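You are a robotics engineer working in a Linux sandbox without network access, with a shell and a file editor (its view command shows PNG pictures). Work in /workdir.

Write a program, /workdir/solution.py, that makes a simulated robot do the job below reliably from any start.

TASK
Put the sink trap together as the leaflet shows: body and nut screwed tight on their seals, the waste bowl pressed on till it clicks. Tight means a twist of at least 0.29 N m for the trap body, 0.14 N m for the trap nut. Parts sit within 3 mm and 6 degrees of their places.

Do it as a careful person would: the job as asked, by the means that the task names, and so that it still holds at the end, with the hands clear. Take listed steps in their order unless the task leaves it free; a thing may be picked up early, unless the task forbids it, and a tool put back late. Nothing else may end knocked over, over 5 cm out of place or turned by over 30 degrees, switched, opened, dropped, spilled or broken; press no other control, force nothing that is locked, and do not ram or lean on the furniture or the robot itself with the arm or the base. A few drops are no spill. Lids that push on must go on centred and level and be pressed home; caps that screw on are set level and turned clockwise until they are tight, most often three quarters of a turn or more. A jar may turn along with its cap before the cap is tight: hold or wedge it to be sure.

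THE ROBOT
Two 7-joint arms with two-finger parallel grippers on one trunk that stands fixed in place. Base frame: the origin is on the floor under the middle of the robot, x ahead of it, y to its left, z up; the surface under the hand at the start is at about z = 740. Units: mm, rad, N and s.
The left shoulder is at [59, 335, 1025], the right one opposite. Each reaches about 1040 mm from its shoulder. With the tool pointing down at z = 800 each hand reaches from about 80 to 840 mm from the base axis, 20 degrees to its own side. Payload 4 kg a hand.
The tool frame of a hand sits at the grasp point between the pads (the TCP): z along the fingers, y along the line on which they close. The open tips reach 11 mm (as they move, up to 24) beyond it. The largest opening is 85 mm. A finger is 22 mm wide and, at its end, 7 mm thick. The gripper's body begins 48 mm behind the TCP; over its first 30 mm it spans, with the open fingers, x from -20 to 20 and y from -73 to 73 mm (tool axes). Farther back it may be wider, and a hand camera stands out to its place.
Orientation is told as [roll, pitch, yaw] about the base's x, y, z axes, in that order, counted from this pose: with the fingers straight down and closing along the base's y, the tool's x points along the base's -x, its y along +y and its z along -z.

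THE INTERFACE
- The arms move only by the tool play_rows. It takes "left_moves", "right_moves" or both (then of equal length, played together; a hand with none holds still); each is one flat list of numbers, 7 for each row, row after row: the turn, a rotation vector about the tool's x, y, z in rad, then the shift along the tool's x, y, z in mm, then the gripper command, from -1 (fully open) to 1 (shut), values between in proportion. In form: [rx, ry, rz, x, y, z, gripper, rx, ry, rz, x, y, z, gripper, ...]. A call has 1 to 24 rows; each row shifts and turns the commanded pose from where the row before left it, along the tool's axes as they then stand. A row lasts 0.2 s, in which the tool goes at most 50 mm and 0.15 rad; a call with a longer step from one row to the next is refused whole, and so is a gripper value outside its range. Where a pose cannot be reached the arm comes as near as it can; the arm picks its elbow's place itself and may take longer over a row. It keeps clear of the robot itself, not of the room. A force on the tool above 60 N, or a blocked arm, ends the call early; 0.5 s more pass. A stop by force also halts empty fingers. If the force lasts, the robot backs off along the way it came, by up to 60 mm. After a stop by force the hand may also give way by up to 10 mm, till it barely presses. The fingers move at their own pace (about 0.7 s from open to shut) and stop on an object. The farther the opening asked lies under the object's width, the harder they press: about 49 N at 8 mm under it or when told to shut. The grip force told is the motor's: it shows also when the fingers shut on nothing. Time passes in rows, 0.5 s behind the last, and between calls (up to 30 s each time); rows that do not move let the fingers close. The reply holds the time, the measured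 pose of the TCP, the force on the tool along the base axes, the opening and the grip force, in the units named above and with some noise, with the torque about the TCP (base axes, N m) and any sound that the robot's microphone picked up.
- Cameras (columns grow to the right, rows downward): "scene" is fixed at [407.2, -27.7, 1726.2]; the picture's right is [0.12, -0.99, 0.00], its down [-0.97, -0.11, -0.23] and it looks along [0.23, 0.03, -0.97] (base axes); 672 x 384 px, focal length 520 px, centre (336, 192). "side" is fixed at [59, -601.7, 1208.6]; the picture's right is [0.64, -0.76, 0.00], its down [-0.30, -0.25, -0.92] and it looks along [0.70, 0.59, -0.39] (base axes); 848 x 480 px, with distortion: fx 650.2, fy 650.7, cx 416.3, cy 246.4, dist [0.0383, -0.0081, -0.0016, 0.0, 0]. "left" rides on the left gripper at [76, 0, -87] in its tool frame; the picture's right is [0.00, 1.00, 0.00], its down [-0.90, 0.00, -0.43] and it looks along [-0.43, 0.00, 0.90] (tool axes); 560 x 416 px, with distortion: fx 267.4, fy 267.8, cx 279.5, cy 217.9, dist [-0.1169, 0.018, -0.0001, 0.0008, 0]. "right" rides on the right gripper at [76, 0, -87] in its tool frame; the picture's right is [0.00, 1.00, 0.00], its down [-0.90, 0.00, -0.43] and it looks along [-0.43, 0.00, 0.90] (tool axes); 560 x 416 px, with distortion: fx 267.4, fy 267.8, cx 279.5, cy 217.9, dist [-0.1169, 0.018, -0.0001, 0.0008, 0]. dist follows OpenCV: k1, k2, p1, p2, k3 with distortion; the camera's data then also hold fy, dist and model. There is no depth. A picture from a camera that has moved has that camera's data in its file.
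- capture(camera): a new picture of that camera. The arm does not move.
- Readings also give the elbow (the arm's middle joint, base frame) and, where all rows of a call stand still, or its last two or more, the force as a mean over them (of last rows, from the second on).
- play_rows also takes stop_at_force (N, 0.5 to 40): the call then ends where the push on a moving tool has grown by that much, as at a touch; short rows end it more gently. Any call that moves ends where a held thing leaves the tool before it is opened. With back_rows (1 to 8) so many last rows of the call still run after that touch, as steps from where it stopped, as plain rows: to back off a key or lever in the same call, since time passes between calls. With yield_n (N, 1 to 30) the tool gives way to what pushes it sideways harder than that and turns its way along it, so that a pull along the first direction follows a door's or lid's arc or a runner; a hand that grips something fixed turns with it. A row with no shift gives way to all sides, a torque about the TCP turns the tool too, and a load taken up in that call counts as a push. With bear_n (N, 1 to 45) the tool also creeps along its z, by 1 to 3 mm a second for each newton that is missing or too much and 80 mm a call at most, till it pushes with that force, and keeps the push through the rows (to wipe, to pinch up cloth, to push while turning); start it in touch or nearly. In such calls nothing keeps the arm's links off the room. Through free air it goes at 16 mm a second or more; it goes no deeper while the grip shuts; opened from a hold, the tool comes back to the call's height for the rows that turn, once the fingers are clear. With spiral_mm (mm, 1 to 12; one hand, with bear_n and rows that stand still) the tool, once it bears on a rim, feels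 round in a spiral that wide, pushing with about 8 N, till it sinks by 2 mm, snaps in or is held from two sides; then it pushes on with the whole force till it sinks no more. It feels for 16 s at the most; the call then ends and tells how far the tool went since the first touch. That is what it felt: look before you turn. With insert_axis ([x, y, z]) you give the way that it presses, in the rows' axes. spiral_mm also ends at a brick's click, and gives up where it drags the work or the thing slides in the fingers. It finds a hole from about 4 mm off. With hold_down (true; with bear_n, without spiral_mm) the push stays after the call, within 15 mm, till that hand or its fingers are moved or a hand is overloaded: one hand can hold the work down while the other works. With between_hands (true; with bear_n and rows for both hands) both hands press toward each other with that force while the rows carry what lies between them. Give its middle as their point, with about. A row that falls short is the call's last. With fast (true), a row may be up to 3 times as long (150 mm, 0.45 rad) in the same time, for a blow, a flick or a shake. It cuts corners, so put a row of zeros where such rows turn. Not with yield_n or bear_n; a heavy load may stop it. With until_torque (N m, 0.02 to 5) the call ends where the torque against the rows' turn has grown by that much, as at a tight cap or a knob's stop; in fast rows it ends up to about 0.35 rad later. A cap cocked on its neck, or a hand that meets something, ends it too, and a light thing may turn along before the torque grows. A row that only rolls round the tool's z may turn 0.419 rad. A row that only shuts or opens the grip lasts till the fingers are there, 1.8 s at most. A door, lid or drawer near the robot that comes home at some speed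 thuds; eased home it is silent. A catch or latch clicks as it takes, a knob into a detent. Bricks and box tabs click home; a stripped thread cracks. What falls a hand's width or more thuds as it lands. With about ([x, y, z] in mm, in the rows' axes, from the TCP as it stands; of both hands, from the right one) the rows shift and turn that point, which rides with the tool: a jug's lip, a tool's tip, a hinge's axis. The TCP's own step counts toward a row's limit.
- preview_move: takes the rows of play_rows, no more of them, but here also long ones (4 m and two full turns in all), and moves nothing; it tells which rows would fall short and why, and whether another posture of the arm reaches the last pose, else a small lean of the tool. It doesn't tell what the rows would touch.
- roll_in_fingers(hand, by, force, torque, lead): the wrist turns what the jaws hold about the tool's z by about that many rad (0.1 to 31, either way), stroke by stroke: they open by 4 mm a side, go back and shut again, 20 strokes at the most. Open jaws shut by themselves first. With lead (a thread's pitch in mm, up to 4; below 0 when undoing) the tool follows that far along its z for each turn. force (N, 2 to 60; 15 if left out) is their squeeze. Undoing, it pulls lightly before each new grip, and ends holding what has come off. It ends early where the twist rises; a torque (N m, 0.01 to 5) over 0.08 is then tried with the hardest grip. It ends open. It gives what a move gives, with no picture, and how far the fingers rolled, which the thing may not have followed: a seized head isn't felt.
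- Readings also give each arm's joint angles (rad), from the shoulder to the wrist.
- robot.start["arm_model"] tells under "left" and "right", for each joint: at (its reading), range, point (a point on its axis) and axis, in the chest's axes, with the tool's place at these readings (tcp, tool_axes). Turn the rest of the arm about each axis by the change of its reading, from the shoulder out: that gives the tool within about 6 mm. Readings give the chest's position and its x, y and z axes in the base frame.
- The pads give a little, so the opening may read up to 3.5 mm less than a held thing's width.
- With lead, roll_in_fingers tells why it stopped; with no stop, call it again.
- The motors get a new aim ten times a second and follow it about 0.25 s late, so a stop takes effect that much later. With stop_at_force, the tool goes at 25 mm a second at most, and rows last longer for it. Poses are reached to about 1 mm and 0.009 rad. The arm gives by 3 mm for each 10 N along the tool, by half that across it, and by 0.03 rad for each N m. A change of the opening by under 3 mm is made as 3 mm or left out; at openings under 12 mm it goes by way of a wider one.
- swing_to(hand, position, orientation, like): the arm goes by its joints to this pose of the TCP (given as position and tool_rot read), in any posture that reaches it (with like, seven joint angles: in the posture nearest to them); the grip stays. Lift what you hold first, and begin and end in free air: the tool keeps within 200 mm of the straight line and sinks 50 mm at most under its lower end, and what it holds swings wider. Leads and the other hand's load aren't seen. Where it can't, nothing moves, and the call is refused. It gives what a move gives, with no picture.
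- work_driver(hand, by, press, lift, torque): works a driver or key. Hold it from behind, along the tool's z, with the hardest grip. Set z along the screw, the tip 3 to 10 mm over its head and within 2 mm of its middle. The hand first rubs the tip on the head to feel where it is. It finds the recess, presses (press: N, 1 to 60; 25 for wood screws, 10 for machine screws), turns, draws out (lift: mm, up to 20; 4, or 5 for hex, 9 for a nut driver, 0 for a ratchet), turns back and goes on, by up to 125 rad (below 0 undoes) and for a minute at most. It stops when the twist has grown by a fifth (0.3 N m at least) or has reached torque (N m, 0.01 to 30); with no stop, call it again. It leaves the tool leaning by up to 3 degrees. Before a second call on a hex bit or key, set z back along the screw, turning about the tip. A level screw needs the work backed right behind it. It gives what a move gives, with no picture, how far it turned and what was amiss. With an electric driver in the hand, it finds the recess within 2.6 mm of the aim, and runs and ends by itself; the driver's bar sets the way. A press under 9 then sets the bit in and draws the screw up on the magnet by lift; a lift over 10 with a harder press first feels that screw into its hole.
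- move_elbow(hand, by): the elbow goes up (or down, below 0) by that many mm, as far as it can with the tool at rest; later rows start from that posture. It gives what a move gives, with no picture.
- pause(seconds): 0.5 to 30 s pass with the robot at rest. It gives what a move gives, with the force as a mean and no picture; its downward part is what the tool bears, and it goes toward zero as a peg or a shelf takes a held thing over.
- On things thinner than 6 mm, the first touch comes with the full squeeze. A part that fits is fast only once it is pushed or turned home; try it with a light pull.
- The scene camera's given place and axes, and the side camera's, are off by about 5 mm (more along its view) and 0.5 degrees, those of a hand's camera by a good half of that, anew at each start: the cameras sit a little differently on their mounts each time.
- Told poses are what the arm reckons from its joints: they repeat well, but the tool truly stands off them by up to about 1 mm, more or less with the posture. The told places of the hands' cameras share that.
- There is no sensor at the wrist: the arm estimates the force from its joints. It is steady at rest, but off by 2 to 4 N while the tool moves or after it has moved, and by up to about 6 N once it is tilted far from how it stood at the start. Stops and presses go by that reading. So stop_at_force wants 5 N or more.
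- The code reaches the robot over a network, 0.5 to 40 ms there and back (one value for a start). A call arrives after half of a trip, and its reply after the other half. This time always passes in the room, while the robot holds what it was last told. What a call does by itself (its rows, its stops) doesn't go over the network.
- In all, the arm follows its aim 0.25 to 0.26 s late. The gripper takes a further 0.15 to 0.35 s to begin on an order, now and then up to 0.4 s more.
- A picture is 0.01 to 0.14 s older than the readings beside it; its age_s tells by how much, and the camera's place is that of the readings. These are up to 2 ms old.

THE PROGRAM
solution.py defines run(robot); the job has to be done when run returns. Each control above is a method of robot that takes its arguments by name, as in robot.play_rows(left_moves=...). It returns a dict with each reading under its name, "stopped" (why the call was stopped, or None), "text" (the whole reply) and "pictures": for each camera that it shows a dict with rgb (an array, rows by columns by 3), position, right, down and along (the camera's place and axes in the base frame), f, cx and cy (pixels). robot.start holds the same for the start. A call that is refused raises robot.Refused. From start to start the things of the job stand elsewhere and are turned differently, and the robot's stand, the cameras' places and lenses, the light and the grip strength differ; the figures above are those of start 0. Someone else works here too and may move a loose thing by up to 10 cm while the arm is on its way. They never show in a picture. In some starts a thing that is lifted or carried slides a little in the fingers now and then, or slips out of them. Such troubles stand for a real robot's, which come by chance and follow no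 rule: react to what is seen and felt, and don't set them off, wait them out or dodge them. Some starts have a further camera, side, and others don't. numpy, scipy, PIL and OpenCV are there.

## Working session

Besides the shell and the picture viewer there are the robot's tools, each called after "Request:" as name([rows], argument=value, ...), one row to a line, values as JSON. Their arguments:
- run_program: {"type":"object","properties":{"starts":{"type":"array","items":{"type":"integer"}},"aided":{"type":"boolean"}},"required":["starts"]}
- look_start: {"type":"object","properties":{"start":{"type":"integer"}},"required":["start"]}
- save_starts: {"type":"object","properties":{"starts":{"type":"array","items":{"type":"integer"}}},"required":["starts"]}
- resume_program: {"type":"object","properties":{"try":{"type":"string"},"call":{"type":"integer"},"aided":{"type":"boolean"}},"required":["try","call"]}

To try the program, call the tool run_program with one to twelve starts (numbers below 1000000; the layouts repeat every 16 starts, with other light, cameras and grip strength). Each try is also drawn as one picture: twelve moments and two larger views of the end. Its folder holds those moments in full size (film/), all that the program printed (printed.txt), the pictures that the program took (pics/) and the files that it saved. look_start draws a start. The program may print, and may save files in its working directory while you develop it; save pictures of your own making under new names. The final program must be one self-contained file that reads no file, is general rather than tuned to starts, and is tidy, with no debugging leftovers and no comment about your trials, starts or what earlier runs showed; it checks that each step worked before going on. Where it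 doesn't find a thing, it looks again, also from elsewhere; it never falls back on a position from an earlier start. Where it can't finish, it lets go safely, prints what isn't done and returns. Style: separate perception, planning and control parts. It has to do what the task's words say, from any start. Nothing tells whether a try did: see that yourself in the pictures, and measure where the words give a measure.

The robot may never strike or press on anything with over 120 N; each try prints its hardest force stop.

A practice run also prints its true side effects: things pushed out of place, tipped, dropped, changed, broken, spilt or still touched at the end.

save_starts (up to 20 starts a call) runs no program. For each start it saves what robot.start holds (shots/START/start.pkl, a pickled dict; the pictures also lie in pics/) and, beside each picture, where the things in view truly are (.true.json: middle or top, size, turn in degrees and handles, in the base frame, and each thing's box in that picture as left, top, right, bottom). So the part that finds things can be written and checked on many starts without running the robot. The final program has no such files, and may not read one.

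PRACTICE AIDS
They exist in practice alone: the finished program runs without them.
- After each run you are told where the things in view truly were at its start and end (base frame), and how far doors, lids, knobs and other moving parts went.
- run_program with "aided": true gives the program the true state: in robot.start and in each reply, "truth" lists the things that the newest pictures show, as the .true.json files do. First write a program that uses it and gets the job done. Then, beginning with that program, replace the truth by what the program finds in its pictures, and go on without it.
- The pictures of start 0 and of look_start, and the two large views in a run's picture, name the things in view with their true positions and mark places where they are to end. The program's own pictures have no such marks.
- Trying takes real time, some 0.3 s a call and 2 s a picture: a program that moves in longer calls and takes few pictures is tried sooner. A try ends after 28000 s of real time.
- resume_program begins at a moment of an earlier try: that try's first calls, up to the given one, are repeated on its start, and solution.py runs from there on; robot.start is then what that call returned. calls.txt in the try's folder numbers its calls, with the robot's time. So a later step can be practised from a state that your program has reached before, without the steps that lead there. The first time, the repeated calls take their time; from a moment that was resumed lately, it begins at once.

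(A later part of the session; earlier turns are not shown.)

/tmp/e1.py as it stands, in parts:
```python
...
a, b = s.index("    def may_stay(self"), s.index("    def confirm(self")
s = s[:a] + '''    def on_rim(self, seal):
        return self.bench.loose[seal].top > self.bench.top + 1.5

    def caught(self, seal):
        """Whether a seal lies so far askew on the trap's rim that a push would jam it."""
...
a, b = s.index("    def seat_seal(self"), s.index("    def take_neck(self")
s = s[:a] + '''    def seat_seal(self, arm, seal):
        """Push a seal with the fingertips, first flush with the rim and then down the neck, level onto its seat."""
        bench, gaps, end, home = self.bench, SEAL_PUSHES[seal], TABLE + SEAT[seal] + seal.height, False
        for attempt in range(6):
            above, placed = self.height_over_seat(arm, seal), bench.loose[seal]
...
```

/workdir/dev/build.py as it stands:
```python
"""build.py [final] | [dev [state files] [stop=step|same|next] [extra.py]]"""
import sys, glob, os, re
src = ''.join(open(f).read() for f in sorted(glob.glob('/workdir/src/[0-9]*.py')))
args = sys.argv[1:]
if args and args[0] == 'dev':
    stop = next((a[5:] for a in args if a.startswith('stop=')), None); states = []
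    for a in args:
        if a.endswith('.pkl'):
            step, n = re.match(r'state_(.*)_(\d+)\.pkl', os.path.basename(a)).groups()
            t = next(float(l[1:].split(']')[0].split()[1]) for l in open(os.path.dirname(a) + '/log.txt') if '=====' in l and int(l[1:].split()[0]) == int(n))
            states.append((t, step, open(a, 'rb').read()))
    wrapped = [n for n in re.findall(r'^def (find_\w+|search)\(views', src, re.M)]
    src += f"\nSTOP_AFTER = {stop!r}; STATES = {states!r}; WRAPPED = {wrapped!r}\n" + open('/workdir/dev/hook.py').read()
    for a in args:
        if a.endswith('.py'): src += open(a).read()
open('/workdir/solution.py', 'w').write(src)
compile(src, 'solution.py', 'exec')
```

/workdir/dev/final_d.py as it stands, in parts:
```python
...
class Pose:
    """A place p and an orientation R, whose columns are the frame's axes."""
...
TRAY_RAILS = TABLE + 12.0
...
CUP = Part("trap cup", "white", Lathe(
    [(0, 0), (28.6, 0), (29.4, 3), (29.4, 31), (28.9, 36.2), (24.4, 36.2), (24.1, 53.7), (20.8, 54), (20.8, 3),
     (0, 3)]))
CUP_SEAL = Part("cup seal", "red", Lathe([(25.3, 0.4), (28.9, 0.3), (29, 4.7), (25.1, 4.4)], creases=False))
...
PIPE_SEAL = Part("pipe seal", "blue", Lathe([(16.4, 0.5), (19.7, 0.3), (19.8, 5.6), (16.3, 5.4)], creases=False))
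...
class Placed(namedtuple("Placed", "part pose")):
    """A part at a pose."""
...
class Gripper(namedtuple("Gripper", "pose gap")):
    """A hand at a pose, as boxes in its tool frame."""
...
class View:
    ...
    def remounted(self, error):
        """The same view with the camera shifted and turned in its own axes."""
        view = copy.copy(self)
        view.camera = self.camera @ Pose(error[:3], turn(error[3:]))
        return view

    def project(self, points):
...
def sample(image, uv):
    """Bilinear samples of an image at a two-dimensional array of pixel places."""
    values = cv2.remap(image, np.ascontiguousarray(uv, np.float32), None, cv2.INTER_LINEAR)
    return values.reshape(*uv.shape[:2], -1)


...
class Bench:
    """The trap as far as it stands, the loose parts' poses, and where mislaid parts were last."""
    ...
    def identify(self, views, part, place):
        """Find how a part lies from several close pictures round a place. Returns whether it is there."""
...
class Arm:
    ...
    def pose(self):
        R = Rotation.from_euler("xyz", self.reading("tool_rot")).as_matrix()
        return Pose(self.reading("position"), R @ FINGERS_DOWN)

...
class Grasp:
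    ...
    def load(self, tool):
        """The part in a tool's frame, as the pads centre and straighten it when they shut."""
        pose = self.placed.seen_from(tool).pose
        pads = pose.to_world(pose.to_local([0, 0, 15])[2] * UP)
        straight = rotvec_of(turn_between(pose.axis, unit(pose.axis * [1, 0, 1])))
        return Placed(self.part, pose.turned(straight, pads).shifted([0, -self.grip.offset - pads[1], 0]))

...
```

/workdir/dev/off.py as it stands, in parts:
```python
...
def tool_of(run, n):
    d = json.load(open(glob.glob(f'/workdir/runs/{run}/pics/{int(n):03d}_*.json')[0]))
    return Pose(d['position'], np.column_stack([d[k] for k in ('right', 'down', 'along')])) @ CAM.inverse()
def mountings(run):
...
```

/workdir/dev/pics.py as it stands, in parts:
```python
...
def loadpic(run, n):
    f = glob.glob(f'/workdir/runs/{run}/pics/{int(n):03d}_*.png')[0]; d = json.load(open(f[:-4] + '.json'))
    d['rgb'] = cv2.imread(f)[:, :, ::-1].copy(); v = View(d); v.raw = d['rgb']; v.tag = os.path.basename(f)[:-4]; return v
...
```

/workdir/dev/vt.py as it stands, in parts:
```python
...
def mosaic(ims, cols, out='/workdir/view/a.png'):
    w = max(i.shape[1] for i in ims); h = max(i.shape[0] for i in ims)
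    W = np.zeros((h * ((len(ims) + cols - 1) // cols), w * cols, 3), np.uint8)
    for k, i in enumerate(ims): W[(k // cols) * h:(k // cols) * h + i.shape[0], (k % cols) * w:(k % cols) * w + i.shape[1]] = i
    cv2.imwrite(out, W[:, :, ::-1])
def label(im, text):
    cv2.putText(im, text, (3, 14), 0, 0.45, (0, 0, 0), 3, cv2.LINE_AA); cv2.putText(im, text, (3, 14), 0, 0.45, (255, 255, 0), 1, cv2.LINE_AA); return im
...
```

```bash
cd /workdir && ls runs/092_start146/pics | head -80 | tr '\n' ' '; cat dev/pics.py; python3 dev/build.py dev >/dev/null; python3 dev/g3.py; cp dev/final_d.py solution.py
```

```text
000_left.json 000_left.png 000_right.json 000_right.png 000_scene.json 000_scene.png 000_side.json 000_side.png 007_left.json 007_left.png 009_right.json 009_right.png 013_right.json 013_right.png 015_right.json 015_right.png 020_right.json 020_right.png 034_right.json 034_right.png 037_right.json 037_right.png 039_right.json 039_right.png 042_right.json 042_right.png 044_right.json 044_right.png 050_left.json 050_left.png 053_left.json 053_left.png 055_left.json 055_left.png 058_left.json 058_left.png 061_left.json 061_left.png 069_left.json 069_left.png 075_left.json 075_left.png 088_left.json 088_left.png 090_left.json 090_left.png 092_left.json 092_left.png 095_left.json 095_left.png 097_left.json 097_left.png 099_left.json 099_left.png 109_left.json 109_left.png 122_left.json 122_left.png 124_left.json 124_left.png 126_left.json 126_left.png 132_left.json 132_left.png 140_left.json 140_left.png 142_left.json 142_left.png 144_left.json 144_left.png 152_left.json 152_left.png 163_left.json 163_left.png 165_left.json 165_left.png 167_left.json 167_left.png 174_left.json 174_left.png """pics.py run n... : crops of the program's own pictures round the top of the trap"""
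exec(open('/workdir/dev/vt.py').read())
def loadpic(run, n):
    f = glob.glob(f'/workdir/runs/{run}/pics/{int(n):03d}_*.png')[0]; d = json.load(open(f[:-4] + '.json'))
    d['rgb'] = cv2.imread(f)[:, :, ::-1].copy(); v = View(d); v.raw = d['rgb']; v.tag = os.path.basename(f)[:-4]; return v
if __name__ == '__main__':
    ims = []; z = 880; r = 60; cols = 6
    for a in sys.argv[1:]:
        if '_' in a: run = a; continue
        if a[0] == 'z': z = float(a[1:]); continue
        if a[0] == 'r': r = float(a[1:]); continue
        v = loadpic(run, a); c = v.project(np.array([420., 0, z]))
        ims.append(label(draw(v, [], box=(c[0] - r, c[1] - r, 2 * r, 2 * r), s=130 / r), run[-3:] + ' ' + v.tag))
    mosaic(ims, cols)
092_start146 (88, 90, 92) cup seal [560.22 151.03 749.88] 8.8 bottom 745.8 3517 0.12
092_start146 (95, 97, 99) cup seal [561.01 151.28 749.48] 9.5 bottom 745.0 3037 0.11
092_start146 (122, 124, 126) cup seal [563.24 152.19 750.02] 10.5 bottom 745.1 2964 0.12
092_start144 (86, 88, 90) cup seal [595.51 141.67 752.21] 0.0 bottom 752.5 1980 0.11
092_start145 (89, 91, 93) cup seal [552.84  80.65 753.21] 0.0 bottom 753.5 1864 0.11
088_start125 (373, 375, 377) pipe seal [546.12 178.51 752.92] 0.0 bottom 753.2 2544 0.09
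088_start125 (395, 397, 399) pipe seal [533.61 170.26 753.43] 38.2 bottom 741.5 2333 0.11
088_start134 (366, 368, 371) pipe seal [597.01 165.4  753.08] 0.0 bottom 753.4 1677 0.1
080_start116 (89, 92, 94) cup seal [566.38 152.93 747.33] 16.1 bottom 739.6 2659 0.11
080_start116 (97, 99, 101) cup seal [566.09 152.59 749.11] 15.3 bottom 741.8 1984 0.11
080_start116 (117, 120, 122) cup seal [563.95 152.85 748.08] 15.7 bottom 740.5 1904 0.12
080_start116 (362, 364, 366) pipe seal [596.18 309.35 752.98] 0.0 bottom 753.3 2242 0.09
080_start116 (382, 384, 386) pipe seal [603.37 313.2  749.32] 14.7 bottom 744.6 2204 0.1
080_start116 (405, 407, 409) pipe seal [599.58 316.01 748.97] 11.9 bottom 745.2 2357 0.09
080_start114 (322, 324, 326) pipe seal [615.58 252.17 749.82] 18.7 bottom 743.8 1338 0.11
080_start121 (309, 311, 313) pipe seal [482.06 371.08 750.06] 15.3 bottom 745.2 2326 0.09
080_start121 (315, 317, 319) pipe seal [482.09 370.95 750.12] 15.5 bottom 745.1 2377 0.1
```

View /workdir/start0/pics/000_left.png

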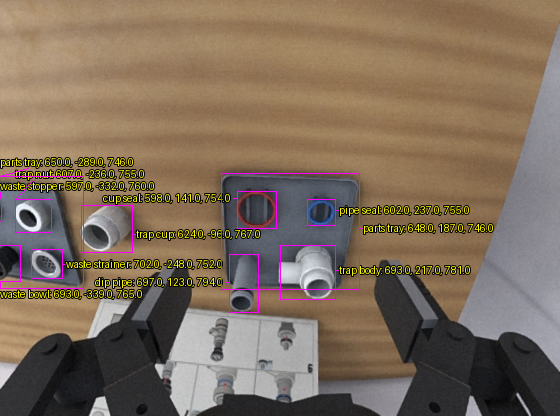

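```bash
cd /workdir && cat > dev/g4.py <<'EOF'
exec(open('/workdir/dev/off.py').read())
CASES = [('092_start146', (88, 90, 92), CUP_SEAL), ('092_start144', (86, 88, 90), CUP_SEAL), ('092_start145', (89, 91, 93), CUP_SEAL), ('088_start125', (373, 375, 377), PIPE_SEAL), ('088_start125', (395, 397, 399), PIPE_SEAL), ('088_start134', (366, 368, 371), PIPE_SEAL),
 ('080_start116', (89, 92, 94), CUP_SEAL), ('080_start116', (382, 384, 386), PIPE_SEAL), ('080_start114', (322, 324, 326), PIPE_SEAL), ('080_start121', (309, 311, 313), PIPE_SEAL)]
def case(run, trio, part):
    M = mountings(run); side = glob.glob(f'/workdir/runs/{run}/pics/{trio[0]:03d}_*.png')[0].split('_')[-1][:-4]
    def V(n):
        v = loadpic(run, n); v.hands = [Gripper(tool_of(run, n), 85)]; v.slack = 0.1; return v.remounted(M[side])
    b = Bench(); b.fitted = (CUP,); views = [V(n) for n in trio]
    f = f'/workdir/runs/{run}/seal_{trio[0]}.pkl'
    if not os.path.exists(f):
        b.identify(views, part, tool_of(run, trio[2]).p); p = b.loose[part]; pickle.dump((p.pose.p, p.pose.R), open(f, 'wb'))
    return views, Placed(part, Pose(*pickle.load(open(f, 'rb'))))
def rect(v, c, z, r=55, step=0.35):
    n = int(2 * r / step); a = np.linspace(-r, r, n)
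    P = np.dstack([c[0] + a[:, None] + 0 * a[None], c[1] + 0 * a[:, None] + a[None], np.full((n, n), z)])
    return np.clip(sample(v.rgb, v.project(P)) * 1.6, 0, 255).astype(np.uint8)
if 'NOMAIN' not in globals():
    ims = []
    for run, trio, part in CASES[:1] + CASES[4:5] + CASES[6:7] + CASES[9:10]:
        views, p = case(run, trio, part)
        R = [rect(v, p.middle, TRAY_RAILS) for v in views]
        ims += [label(r.copy(), f'{run[-3:]} {n}') for r, n in zip(R, trio)] + [np.mean(R, 0).astype(np.uint8)]
    mosaic(ims, 4, '/workdir/dev/out.png')
EOF
python3 dev/build.py dev >/dev/null; python3 dev/g4.py; cp dev/final_d.py solution.py; head -20 dev/vt.py
```

```text
import sys, glob, pickle, json, time, os
src = ''.join(open(f).read() for f in sorted(glob.glob('/workdir/src/[0-9]*.py')))
exec(compile(src, 'sol', 'exec'))
np.set_printoptions(suppress=True, linewidth=200, precision=2)
BY = {p.name: p for p in PARTS}
def load013(f):
    d = pickle.load(open(f, 'rb'))
    v = View(d['pic'], [Gripper(Pose(d['p'], d['R']), d['gap'])]); v.raw = d['pic']['rgb']
    return v, d['truth']
def rep_hands(rep):
    return [Gripper(Pose(rep[h + '_position'], Rotation.from_euler('xyz', rep[h + '_tool_rot']).as_matrix() @ FINGERS_DOWN), rep[h + '_finger_gap']) for h in ('left', 'right')]
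def truth_pose(t):
    c = np.array(t['centre'], float); yaw = np.radians(t['yaw']); part = BY[t['name']]
    z = t['foot_top_z'][0]
    if part is BODY: c -= 13.5 * level(yaw)
    return Placed(part, upright(c[0], c[1], z, yaw))
def draw(view, placeds, others=(), box=None, s=3, hands=False):
    im = np.clip(getattr(view, 'raw', view.rgb), 0, 255).astype(np.uint8)
    if box is None:
        uv = np.concatenate([view.project(p.skin) for p in placeds]); c = (uv.min(0) + uv.max(0)) / 2; r = (uv.max(0) - uv.min(0)).max() / 2 + 15
```

View /workdir/dev/out.png

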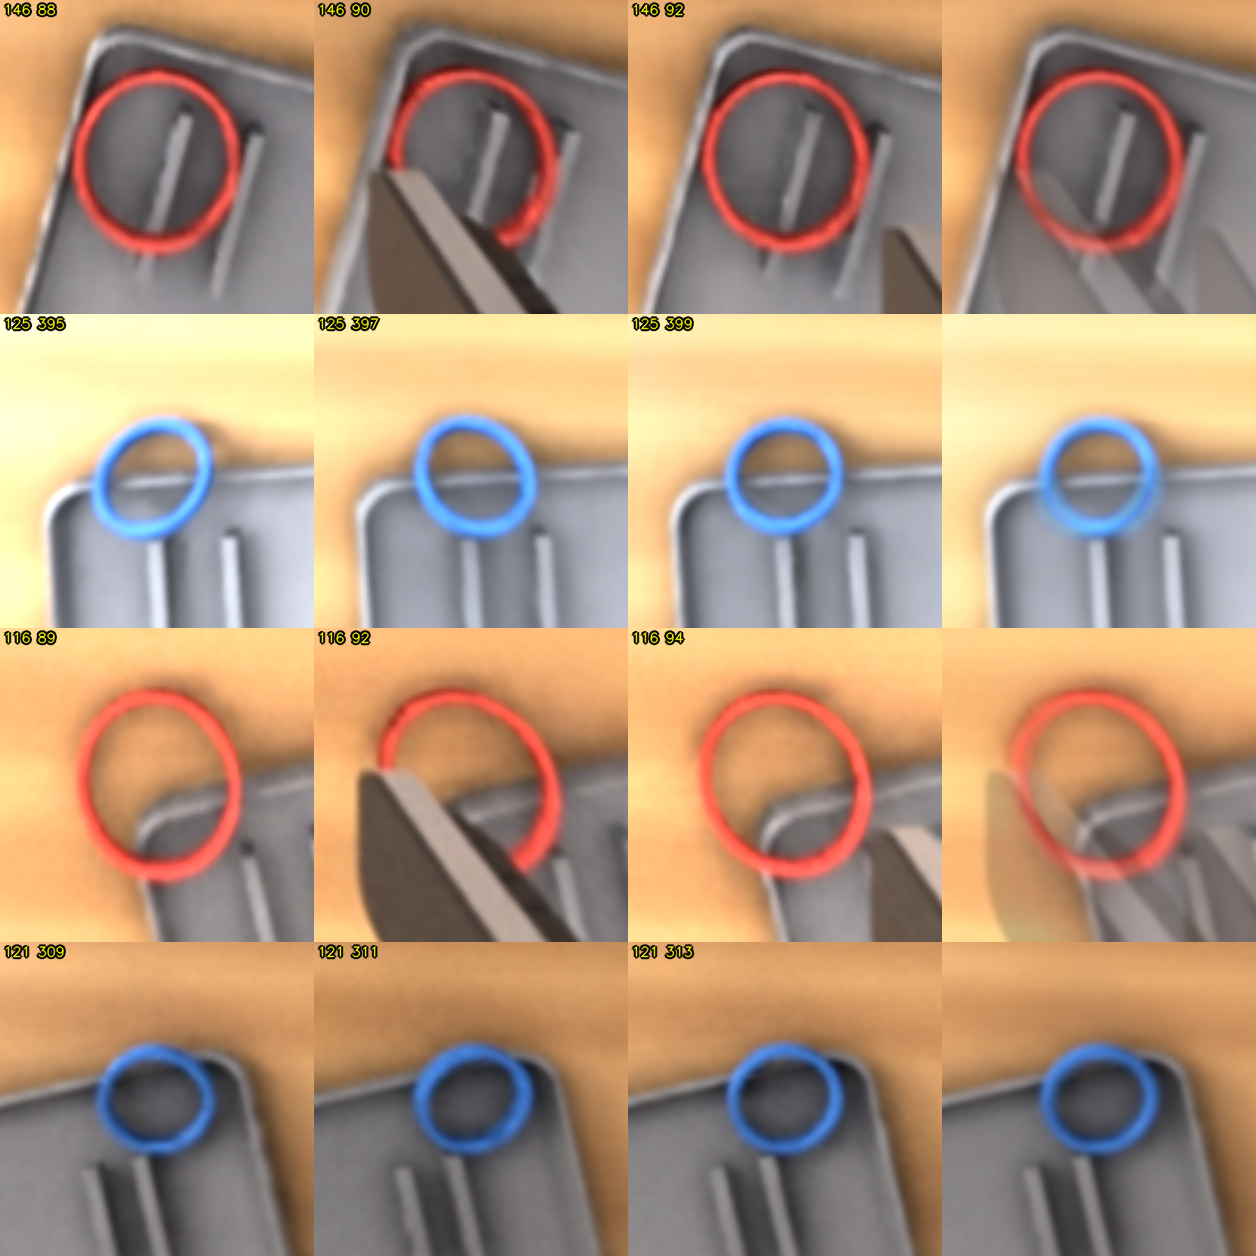

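```bash
cd /workdir && cat dev/hook.py dev/x_log.py dev/mkstate.py dev/build.py dev/q.sh; ls dev/x_*; cat src/10_geometry.py | sed -n 1,110p
```

```text
# ------------------------------------------------------------------ development only
import pickle, time, traceback
np.set_printoptions(suppress=True, linewidth=220, precision=1)
class DEV:
    truth = {}; n = 0; job = None; rig = None; fresh = set(); start_at = None; state = None; stop_after = STOP_AFTER; pics = 0; depth = 0
def log(*a): open('log.txt', 'a').write(' '.join(map(str, a)) + '\n')
_print = print
def print(*a, **k): _print(*a, **k); log(_t() if DEV.rig else '', '>>>', *a)
def _t(): return f"[{DEV.n:3d} {DEV.rig.readings['t']:6.1f}]"
_call = Rig.call
def call(self, control, **kw):
    DEV.rig = self; DEV.n += 1
    reply = _call(self, control, **kw)
    for t in reply.get('truth') or []: DEV.truth[t['name']] = t
    extra = ' | '.join(l for l in reply.get('text', '').split('\n') if l and not l.startswith(('t:', 'left_', 'right_', 'chest', 'stopped', 'left joints', 'right joints', 'truth', 'picture')))
    if control == 'preview_move':
        if 'fall short' in reply['text']: log(_t(), '   preview', reply['text'][:150].replace('\n', ' '))
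    elif control != 'capture':
        h = kw.get('hand') or ('left' if 'left_moves' in kw else 'right')
        opts = {k: v for k, v in kw.items() if not k.endswith('moves') and k not in ('hand', 'position', 'orientation', 'like')}
        line = f"{_t()} {control[:4]} {h[0]} n{len(kw.get(h + '_moves', [])) // 7} {opts or ''} {reply[h + '_position']} {reply[h + '_tool_rot']} F{reply[h + '_wrist_force']} T{reply[h + '_wrist_torque'][2]} g{reply[h + '_finger_gap']} {(reply['stopped'] or '')[:110]} {extra[:160]}"
        open('moves.txt', 'a').write(line + ' j' + str(reply[h + '_joint angles']) + '\n')
        if 'heard' in extra or (reply['stopped'] and 'as much as was asked' not in reply['stopped']): log('   !', line)
    return reply
Rig.call = call
_look = Arm.look
def look(self, slack=0.1):
    v = _look(self, slack); DEV.pics += 1; v.tag = f'{DEV.n:03d}{self.side[0]}'
    pickle.dump(dict(rgb=cv2.imencode('.png', np.clip(v.raw, 0, 255).astype(np.uint8))[1], camera=(v.camera.p, v.camera.R), hands=[(g.pose.p, g.pose.R, g.gap) for g in v.hands], slack=v.slack, focal=v.focal, centre=v.centre, dist=v.distortion, truth=dict(DEV.truth)), open(f'v{v.tag}.pkl', 'wb'))
    return v
Arm.look = look
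_vinit = View.__init__
def vinit(self, picture, *a, **k): _vinit(self, picture, *a, **k); self.raw = picture['rgb']
View.__init__ = vinit
def _err(pl):
    name = pl.part.name if pl.part.name != 'trap' else 'trap cup'
    t = DEV.truth.get(name)
    if not t: return ''
    c = np.array(t['centre'], float); mid = pl.middle if pl.part.name != 'trap' else pl.pose.p + [0, 0, 27]
    if name == 'trap body': mid = pl.pose.to_world([13.5, 0, 37])
    return f"err{mid - c} tt{t['tilt']}"
def _show(s): return f"{s.placed.part.name.split()[-1]} {s.score:.2f} {s.placed.pose.p} tilt{np.degrees(s.placed.pose.tilt):.1f}" + (f" sp{np.degrees(heading_of(s.placed.pose.R[:, 0])):.0f}" if s.placed.part.has_spout else '') + ' ' + _err(s.placed)
def _pl(p): return (p.part.name if p.part.name != 'trap' else [q.name for q in DEV.job.bench.fitted], p.pose.p, p.pose.R)
def _enc(x):
    if isinstance(x, Placed): return ('Placed', *_pl(x))
    if isinstance(x, Pose): return ('Pose', x.p, x.R)
    if isinstance(x, Part): return ('Part', x.name)
    if isinstance(x, (list, tuple)): return [_enc(q) for q in x]
    return x
def _wrap(name):
    f = globals()[name]
    def g(views, *a, **k):
        t0 = time.time(); DEV.depth += 1
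        try: r = f(views, *a, **k)
        finally: DEV.depth -= 1
        if DEV.depth: return r
        S = [r] if isinstance(r, Sighting) else list(r)
        if name == 'search': S = S[:2]
        tags = [getattr(v, 'tag', '?') for v in views]
        log(f"{_t()}   {name[-9:]} {','.join(tags)} {time.time() - t0:.1f}s: " + ' || '.join(_show(s) for s in S))
        pickle.dump((name, tags, [(_pl(s.placed), s.score) for s in S]), open('fits.pkl', 'ab'))
        pickle.dump((name, tags, _enc(a), {q: _enc(w) for q, w in k.items()}), open('args.pkl', 'ab'))
        return r
    globals()[name] = g
for _n in WRAPPED: _wrap(_n)
_cal = calibrate
def calibrate(views, cup):
    r = _cal(views, cup); log(_t(), '  calibrate', r[0][:3].round(2).tolist(), np.degrees(r[0][3:]).round(2).tolist(), round(r[1], 2)); return r
_jinit = Job.__init__
def jinit(self, robot):
    _jinit(self, robot); DEV.job = self; DEV.rig = self.rig
    for t in robot.start.get('truth') or []: DEV.truth[t['name']] = t
    if STATES:
        _, DEV.start_at, DEV.state = min(STATES, key=lambda s: abs(s[0] - robot.start['t']))
        if DEV.stop_after == 'same': DEV.stop_after = DEV.start_at
        st = pickle.loads(DEV.state); by = {p.name: p for p in PARTS}
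        self.bench.loose = {by[n]: Placed(by[n], Pose(*q)) for n, q in st['loose'].items()}; self.bench.fitted = tuple(by[n] for n in st['fitted']); self.bench.base = Pose(*st['base'])
        for a, m in zip(self.rig.arms, st['mount']): a.mounting = m
        self.vice = {None: None, 'left': self.left, 'right': self.right}[st['vice']]; DEV.n = st['n']
        self.bench.mislaid = {by[n]: q for n, q in st.get('mislaid', {}).items()}
        for k, v in st.get('extra', {}).items(): setattr(self, k, v)
Job.__init__ = jinit
_steps = Job.steps
def steps(self):
    out = []
    for s in _steps(self):
        def f(s=s):
            b = self.bench
            if not (DEV.state and not DEV.fresh): self.rig.call('pause', seconds=0.5)
            DEV.fresh.add(1)
            pickle.dump(dict(loose={p.name: (q.pose.p, q.pose.R) for p, q in b.loose.items()}, mislaid={p.name: q for p, q in b.mislaid.items()}, fitted=[p.name for p in b.fitted], base=(b.base.p, b.base.R), mount=[a.mounting for a in self.rig.arms], vice=self.vice and self.vice.side, n=DEV.n), open(f'state_{s.__name__}_{DEV.n}.pkl', 'wb'))
            log(f'{_t()} ===== {s.__name__}')
            try: s()
            except Trouble as t: log(_t(), 'TROUBLE', t); raise
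            if s.__name__ == DEV.stop_after: raise SystemExit
        f.__name__ = s.__name__; f.__doc__ = s.__doc__; out.append(f)
    names = [f.__name__ for f in out]
    return out[names.index(DEV.start_at):] if DEV.start_at else out
Job.steps = steps
_run = run
def run(robot):
    t0 = time.time()
    try: _run(robot)
    except SystemExit: pass
    except Exception: print(''.join(traceback.format_exc().splitlines(True)[-7:]))
    log('real', round(time.time() - t0), 'cpu', round(time.process_time()), 'pics', DEV.pics)
    for n in [p.name for p in PARTS]:
        t = DEV.truth.get(n)
        if t: log('  T', n, t['centre'], t['foot_top_z'], 'tilt', t['tilt'])

def _force(job, arm, tag):
    log('@ ', tag, 'pos', arm.pose.p.round(2).tolist(), 'tips', round(arm.fingertips - job.bench.top, 2), 'F', arm.reading('wrist_force').round(1).tolist(), 'gap', arm.gap)
_sl = Fitter.sight_load
def sight_load(self, arm):
    r = _sl(self, arm); d = arm.held.pose.p - self.bench.base.p
    log('@  held', arm.load.part.name, (d - [0, 0, self.bench.trap.part.height]).round(2).tolist(), 'tilt', round(np.degrees(arm.held.pose.tilt), 1), 'tips', round(arm.fingertips - self.bench.top, 2), 'gap', arm.gap)
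    return r
Fitter.sight_load = sight_load
_sr = Fitter.sight_rider
def sight_rider(self, arm, part, askew=False):
    a = _sr(self, arm, part, askew); b = self.bench
    if a is None: log('@  rider not seen'); return a
    p = b.loose[part]; t = DEV.truth.get(part.name, {})
    log('@  rider', part.name, (p.middle - b.base.p - [0, 0, b.trap.part.height]).round(2).tolist(), 'tilt', round(np.degrees(p.pose.tilt), 1), 'to', round(np.degrees(heading_of(p.pose.axis))), 'above', round(a, 1), 'true', t.get('centre'), t.get('tilt')); return a
Fitter.sight_rider = sight_rider
_bear = Arm.bear
def bear(self, force, *a, **k): _bear(self, force, *a, **k); _force(DEV.job, self, f'  push {force} {k or ""}')
Arm.bear = bear
_lo = Fitter.lower_onto
def lower_onto(self, arm, *a): _lo(self, arm, *a); _force(self, arm, 'lowered')
Fitter.lower_onto = lower_onto
"""mkstate.py run call step nfitted [on] : a resume state for a run that had no dev hook (loose parts from the shots' truth)"""
import sys; A = sys.argv[1:]
exec(open('/workdir/dev/off.py').read())
run, call, step, nf = A[0], int(A[1]), A[2], int(A[3]); lay = int(run.split('start')[1]) % 16
truth = {}
for f in glob.glob(f'/workdir/shots/{lay}/pics/*.true.json'):
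    d = json.load(open(f)); d = d if isinstance(d, list) else next(v for v in d.values() if isinstance(v, list))
    truth.update({t['name']: t for t in d})
loose = {p.name: (truth_pose(truth[p.name]).pose.p, truth_pose(truth[p.name]).pose.R) for p in PARTS[nf:]}
base = upright(*[float(a) for a in A[4].split(',')], TABLE, -np.pi / 2)
if 'on' in A: loose[PARTS[nf].name] = (base.p + (assembly(tuple(PARTS[:nf])).height - 2) * UP, np.eye(3))
M = mountings(run); t = next(float(l.split()[1]) for l in open(f'/workdir/runs/{run}/calls.txt') if l.split()[0] == str(call))
pickle.dump(dict(loose=loose, mislaid={}, fitted=[p.name for p in PARTS[:nf]], base=(base.p, base.R), mount=[M['left'], M['right']], vice=None, n=call), open(f'/workdir/runs/{run}/state_{step}_{call}.pkl', 'wb'))
open(f'/workdir/runs/{run}/log.txt', 'a').write(f'[{call:3d} {t:6.1f}] ===== {step}\n'); print(t, M)
"""build.py [final] | [dev [state files] [stop=step|same|next] [extra.py]]"""
import sys, glob, os, re
src = ''.join(open(f).read() for f in sorted(glob.glob('/workdir/src/[0-9]*.py')))
args = sys.argv[1:]
if args and args[0] == 'dev':
    stop = next((a[5:] for a in args if a.startswith('stop=')), None); states = []
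    for a in args:
        if a.endswith('.pkl'):
            step, n = re.match(r'state_(.*)_(\d+)\.pkl', os.path.basename(a)).groups()
            t = next(float(l[1:].split(']')[0].split()[1]) for l in open(os.path.dirname(a) + '/log.txt') if '=====' in l and int(l[1:].split()[0]) == int(n))
            states.append((t, step, open(a, 'rb').read()))
    wrapped = [n for n in re.findall(r'^def (find_\w+|search)\(views', src, re.M)]
    src += f"\nSTOP_AFTER = {stop!r}; STATES = {states!r}; WRAPPED = {wrapped!r}\n" + open('/workdir/dev/hook.py').read()
    for a in args:
        if a.endswith('.py'): src += open(a).read()
open('/workdir/solution.py', 'w').write(src)
compile(src, 'solution.py', 'exec')
#!/bin/bash
# q.sh n : the experiment lines of the last n runs
cd /workdir; for r in $(ls runs | tail -$1); do echo "== $r"; grep -E "^(@|PARAM|no queue)|TROUBLE|>>>|INJECT" runs/$r/log.txt | cut -c1-200; done
dev/x_bowl.py
dev/x_common.py
dev/x_drop.py
dev/x_gauge.py
dev/x_gauge1.py
dev/x_log.py
dev/x_play.py
dev/x_probe.py
dev/x_ring.py
dev/x_seal1.py
dev/x_seal2.py
dev/x_seal3.py
dev/x_settle.py
dev/x_stuck.py
dev/x_twist.py


# ======================================================================================
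# Geometry
# ======================================================================================

UP = np.array([0.0, 0.0, 1.0])
FINGERS_DOWN = np.diag([-1.0, 1.0, -1.0])


def unit(v):
    v = np.asarray(v, float)
    return v / np.maximum(np.linalg.norm(v, axis=-1, keepdims=True), 1e-9)


def wrap(angle, period=2 * np.pi):
    """The angle's equivalent that is nearest to zero."""
    return (angle + period / 2) % period - period / 2


def level(heading):
    """The level unit vector with this heading."""
    return np.array([np.cos(heading), np.sin(heading), 0.0])


def heading_of(v):
    return float(np.arctan2(v[1], v[0]))


def turn(rotvec):
    return cv2.Rodrigues(np.asarray(rotvec, float))[0]


def rotvec_of(R):
    return Rotation.from_matrix(R).as_rotvec()


def angle_between(R, S):
    return float(np.linalg.norm(rotvec_of(R.T @ S)))


def turn_between(a, b):
    """The smallest turn that takes direction a to direction b."""
    axis = np.cross(a, b)
    if np.linalg.norm(axis) < 1e-9:
        axis = 1e-9 * np.cross(a, [0.6, 0.8, 0.0])
    return turn(unit(axis * 1e9) * np.arctan2(np.linalg.norm(axis), np.dot(a, b)))


class Pose:
    """A place p and an orientation R, whose columns are the frame's axes."""

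    def __init__(self, p=(0, 0, 0), R=None):
        self.p = np.array(p, float)
        self.R = np.eye(3) if R is None else np.array(R, float)

    def __matmul__(self, other):
        return Pose(self.p + self.R @ other.p, self.R @ other.R)

    def inverse(self):
        return Pose(-self.R.T @ self.p, self.R.T)

    def to_world(self, points):
        return np.asarray(points, float) @ self.R.T + self.p

    def to_local(self, points):
        return (np.asarray(points, float) - self.p) @ self.R

    def shifted(self, by):
        return Pose(self.p + by, self.R)

    def raised(self, by):
        return self.shifted(by * UP)

    def at_height(self, z):
        return self.raised(z - self.p[2])

    def advanced(self, by):
        return self.shifted(by * self.axis)

    def turned(self, rotvec, about=None):
        """Turned by a rotation vector in the outer frame's axes, about a point."""
        about = self.p if about is None else about
        R = turn(rotvec)
        return Pose(about + R @ (self.p - about), R @ self.R)

    @property
    def axis(self):
        return self.R[:, 2]

    @property
    def tilt(self):
        return float(np.arccos(np.clip(self.R[2, 2], -1, 1)))


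def upright(x, y, z, yaw=0.0):
    return Pose([x, y, z], turn(yaw * UP))


def pointing_down(p, yaw=0.0, pitch=0.0):
    """A tool pose with the fingers down; a positive pitch lifts the hand's camera."""
    return Pose(p, turn(yaw * UP) @ turn([0, pitch, 0]) @ FINGERS_DOWN)


def pointing_sideways(p, heading, dip):
    """A tool pose along a heading, dipped below level, with the hand's camera on top."""
    z = np.cos(dip) * level(heading) - np.sin(dip) * UP
    x = np.sin(dip) * level(heading) + np.cos(dip) * UP
    return Pose(p, np.column_stack([x, np.cross(z, x), z]))
```

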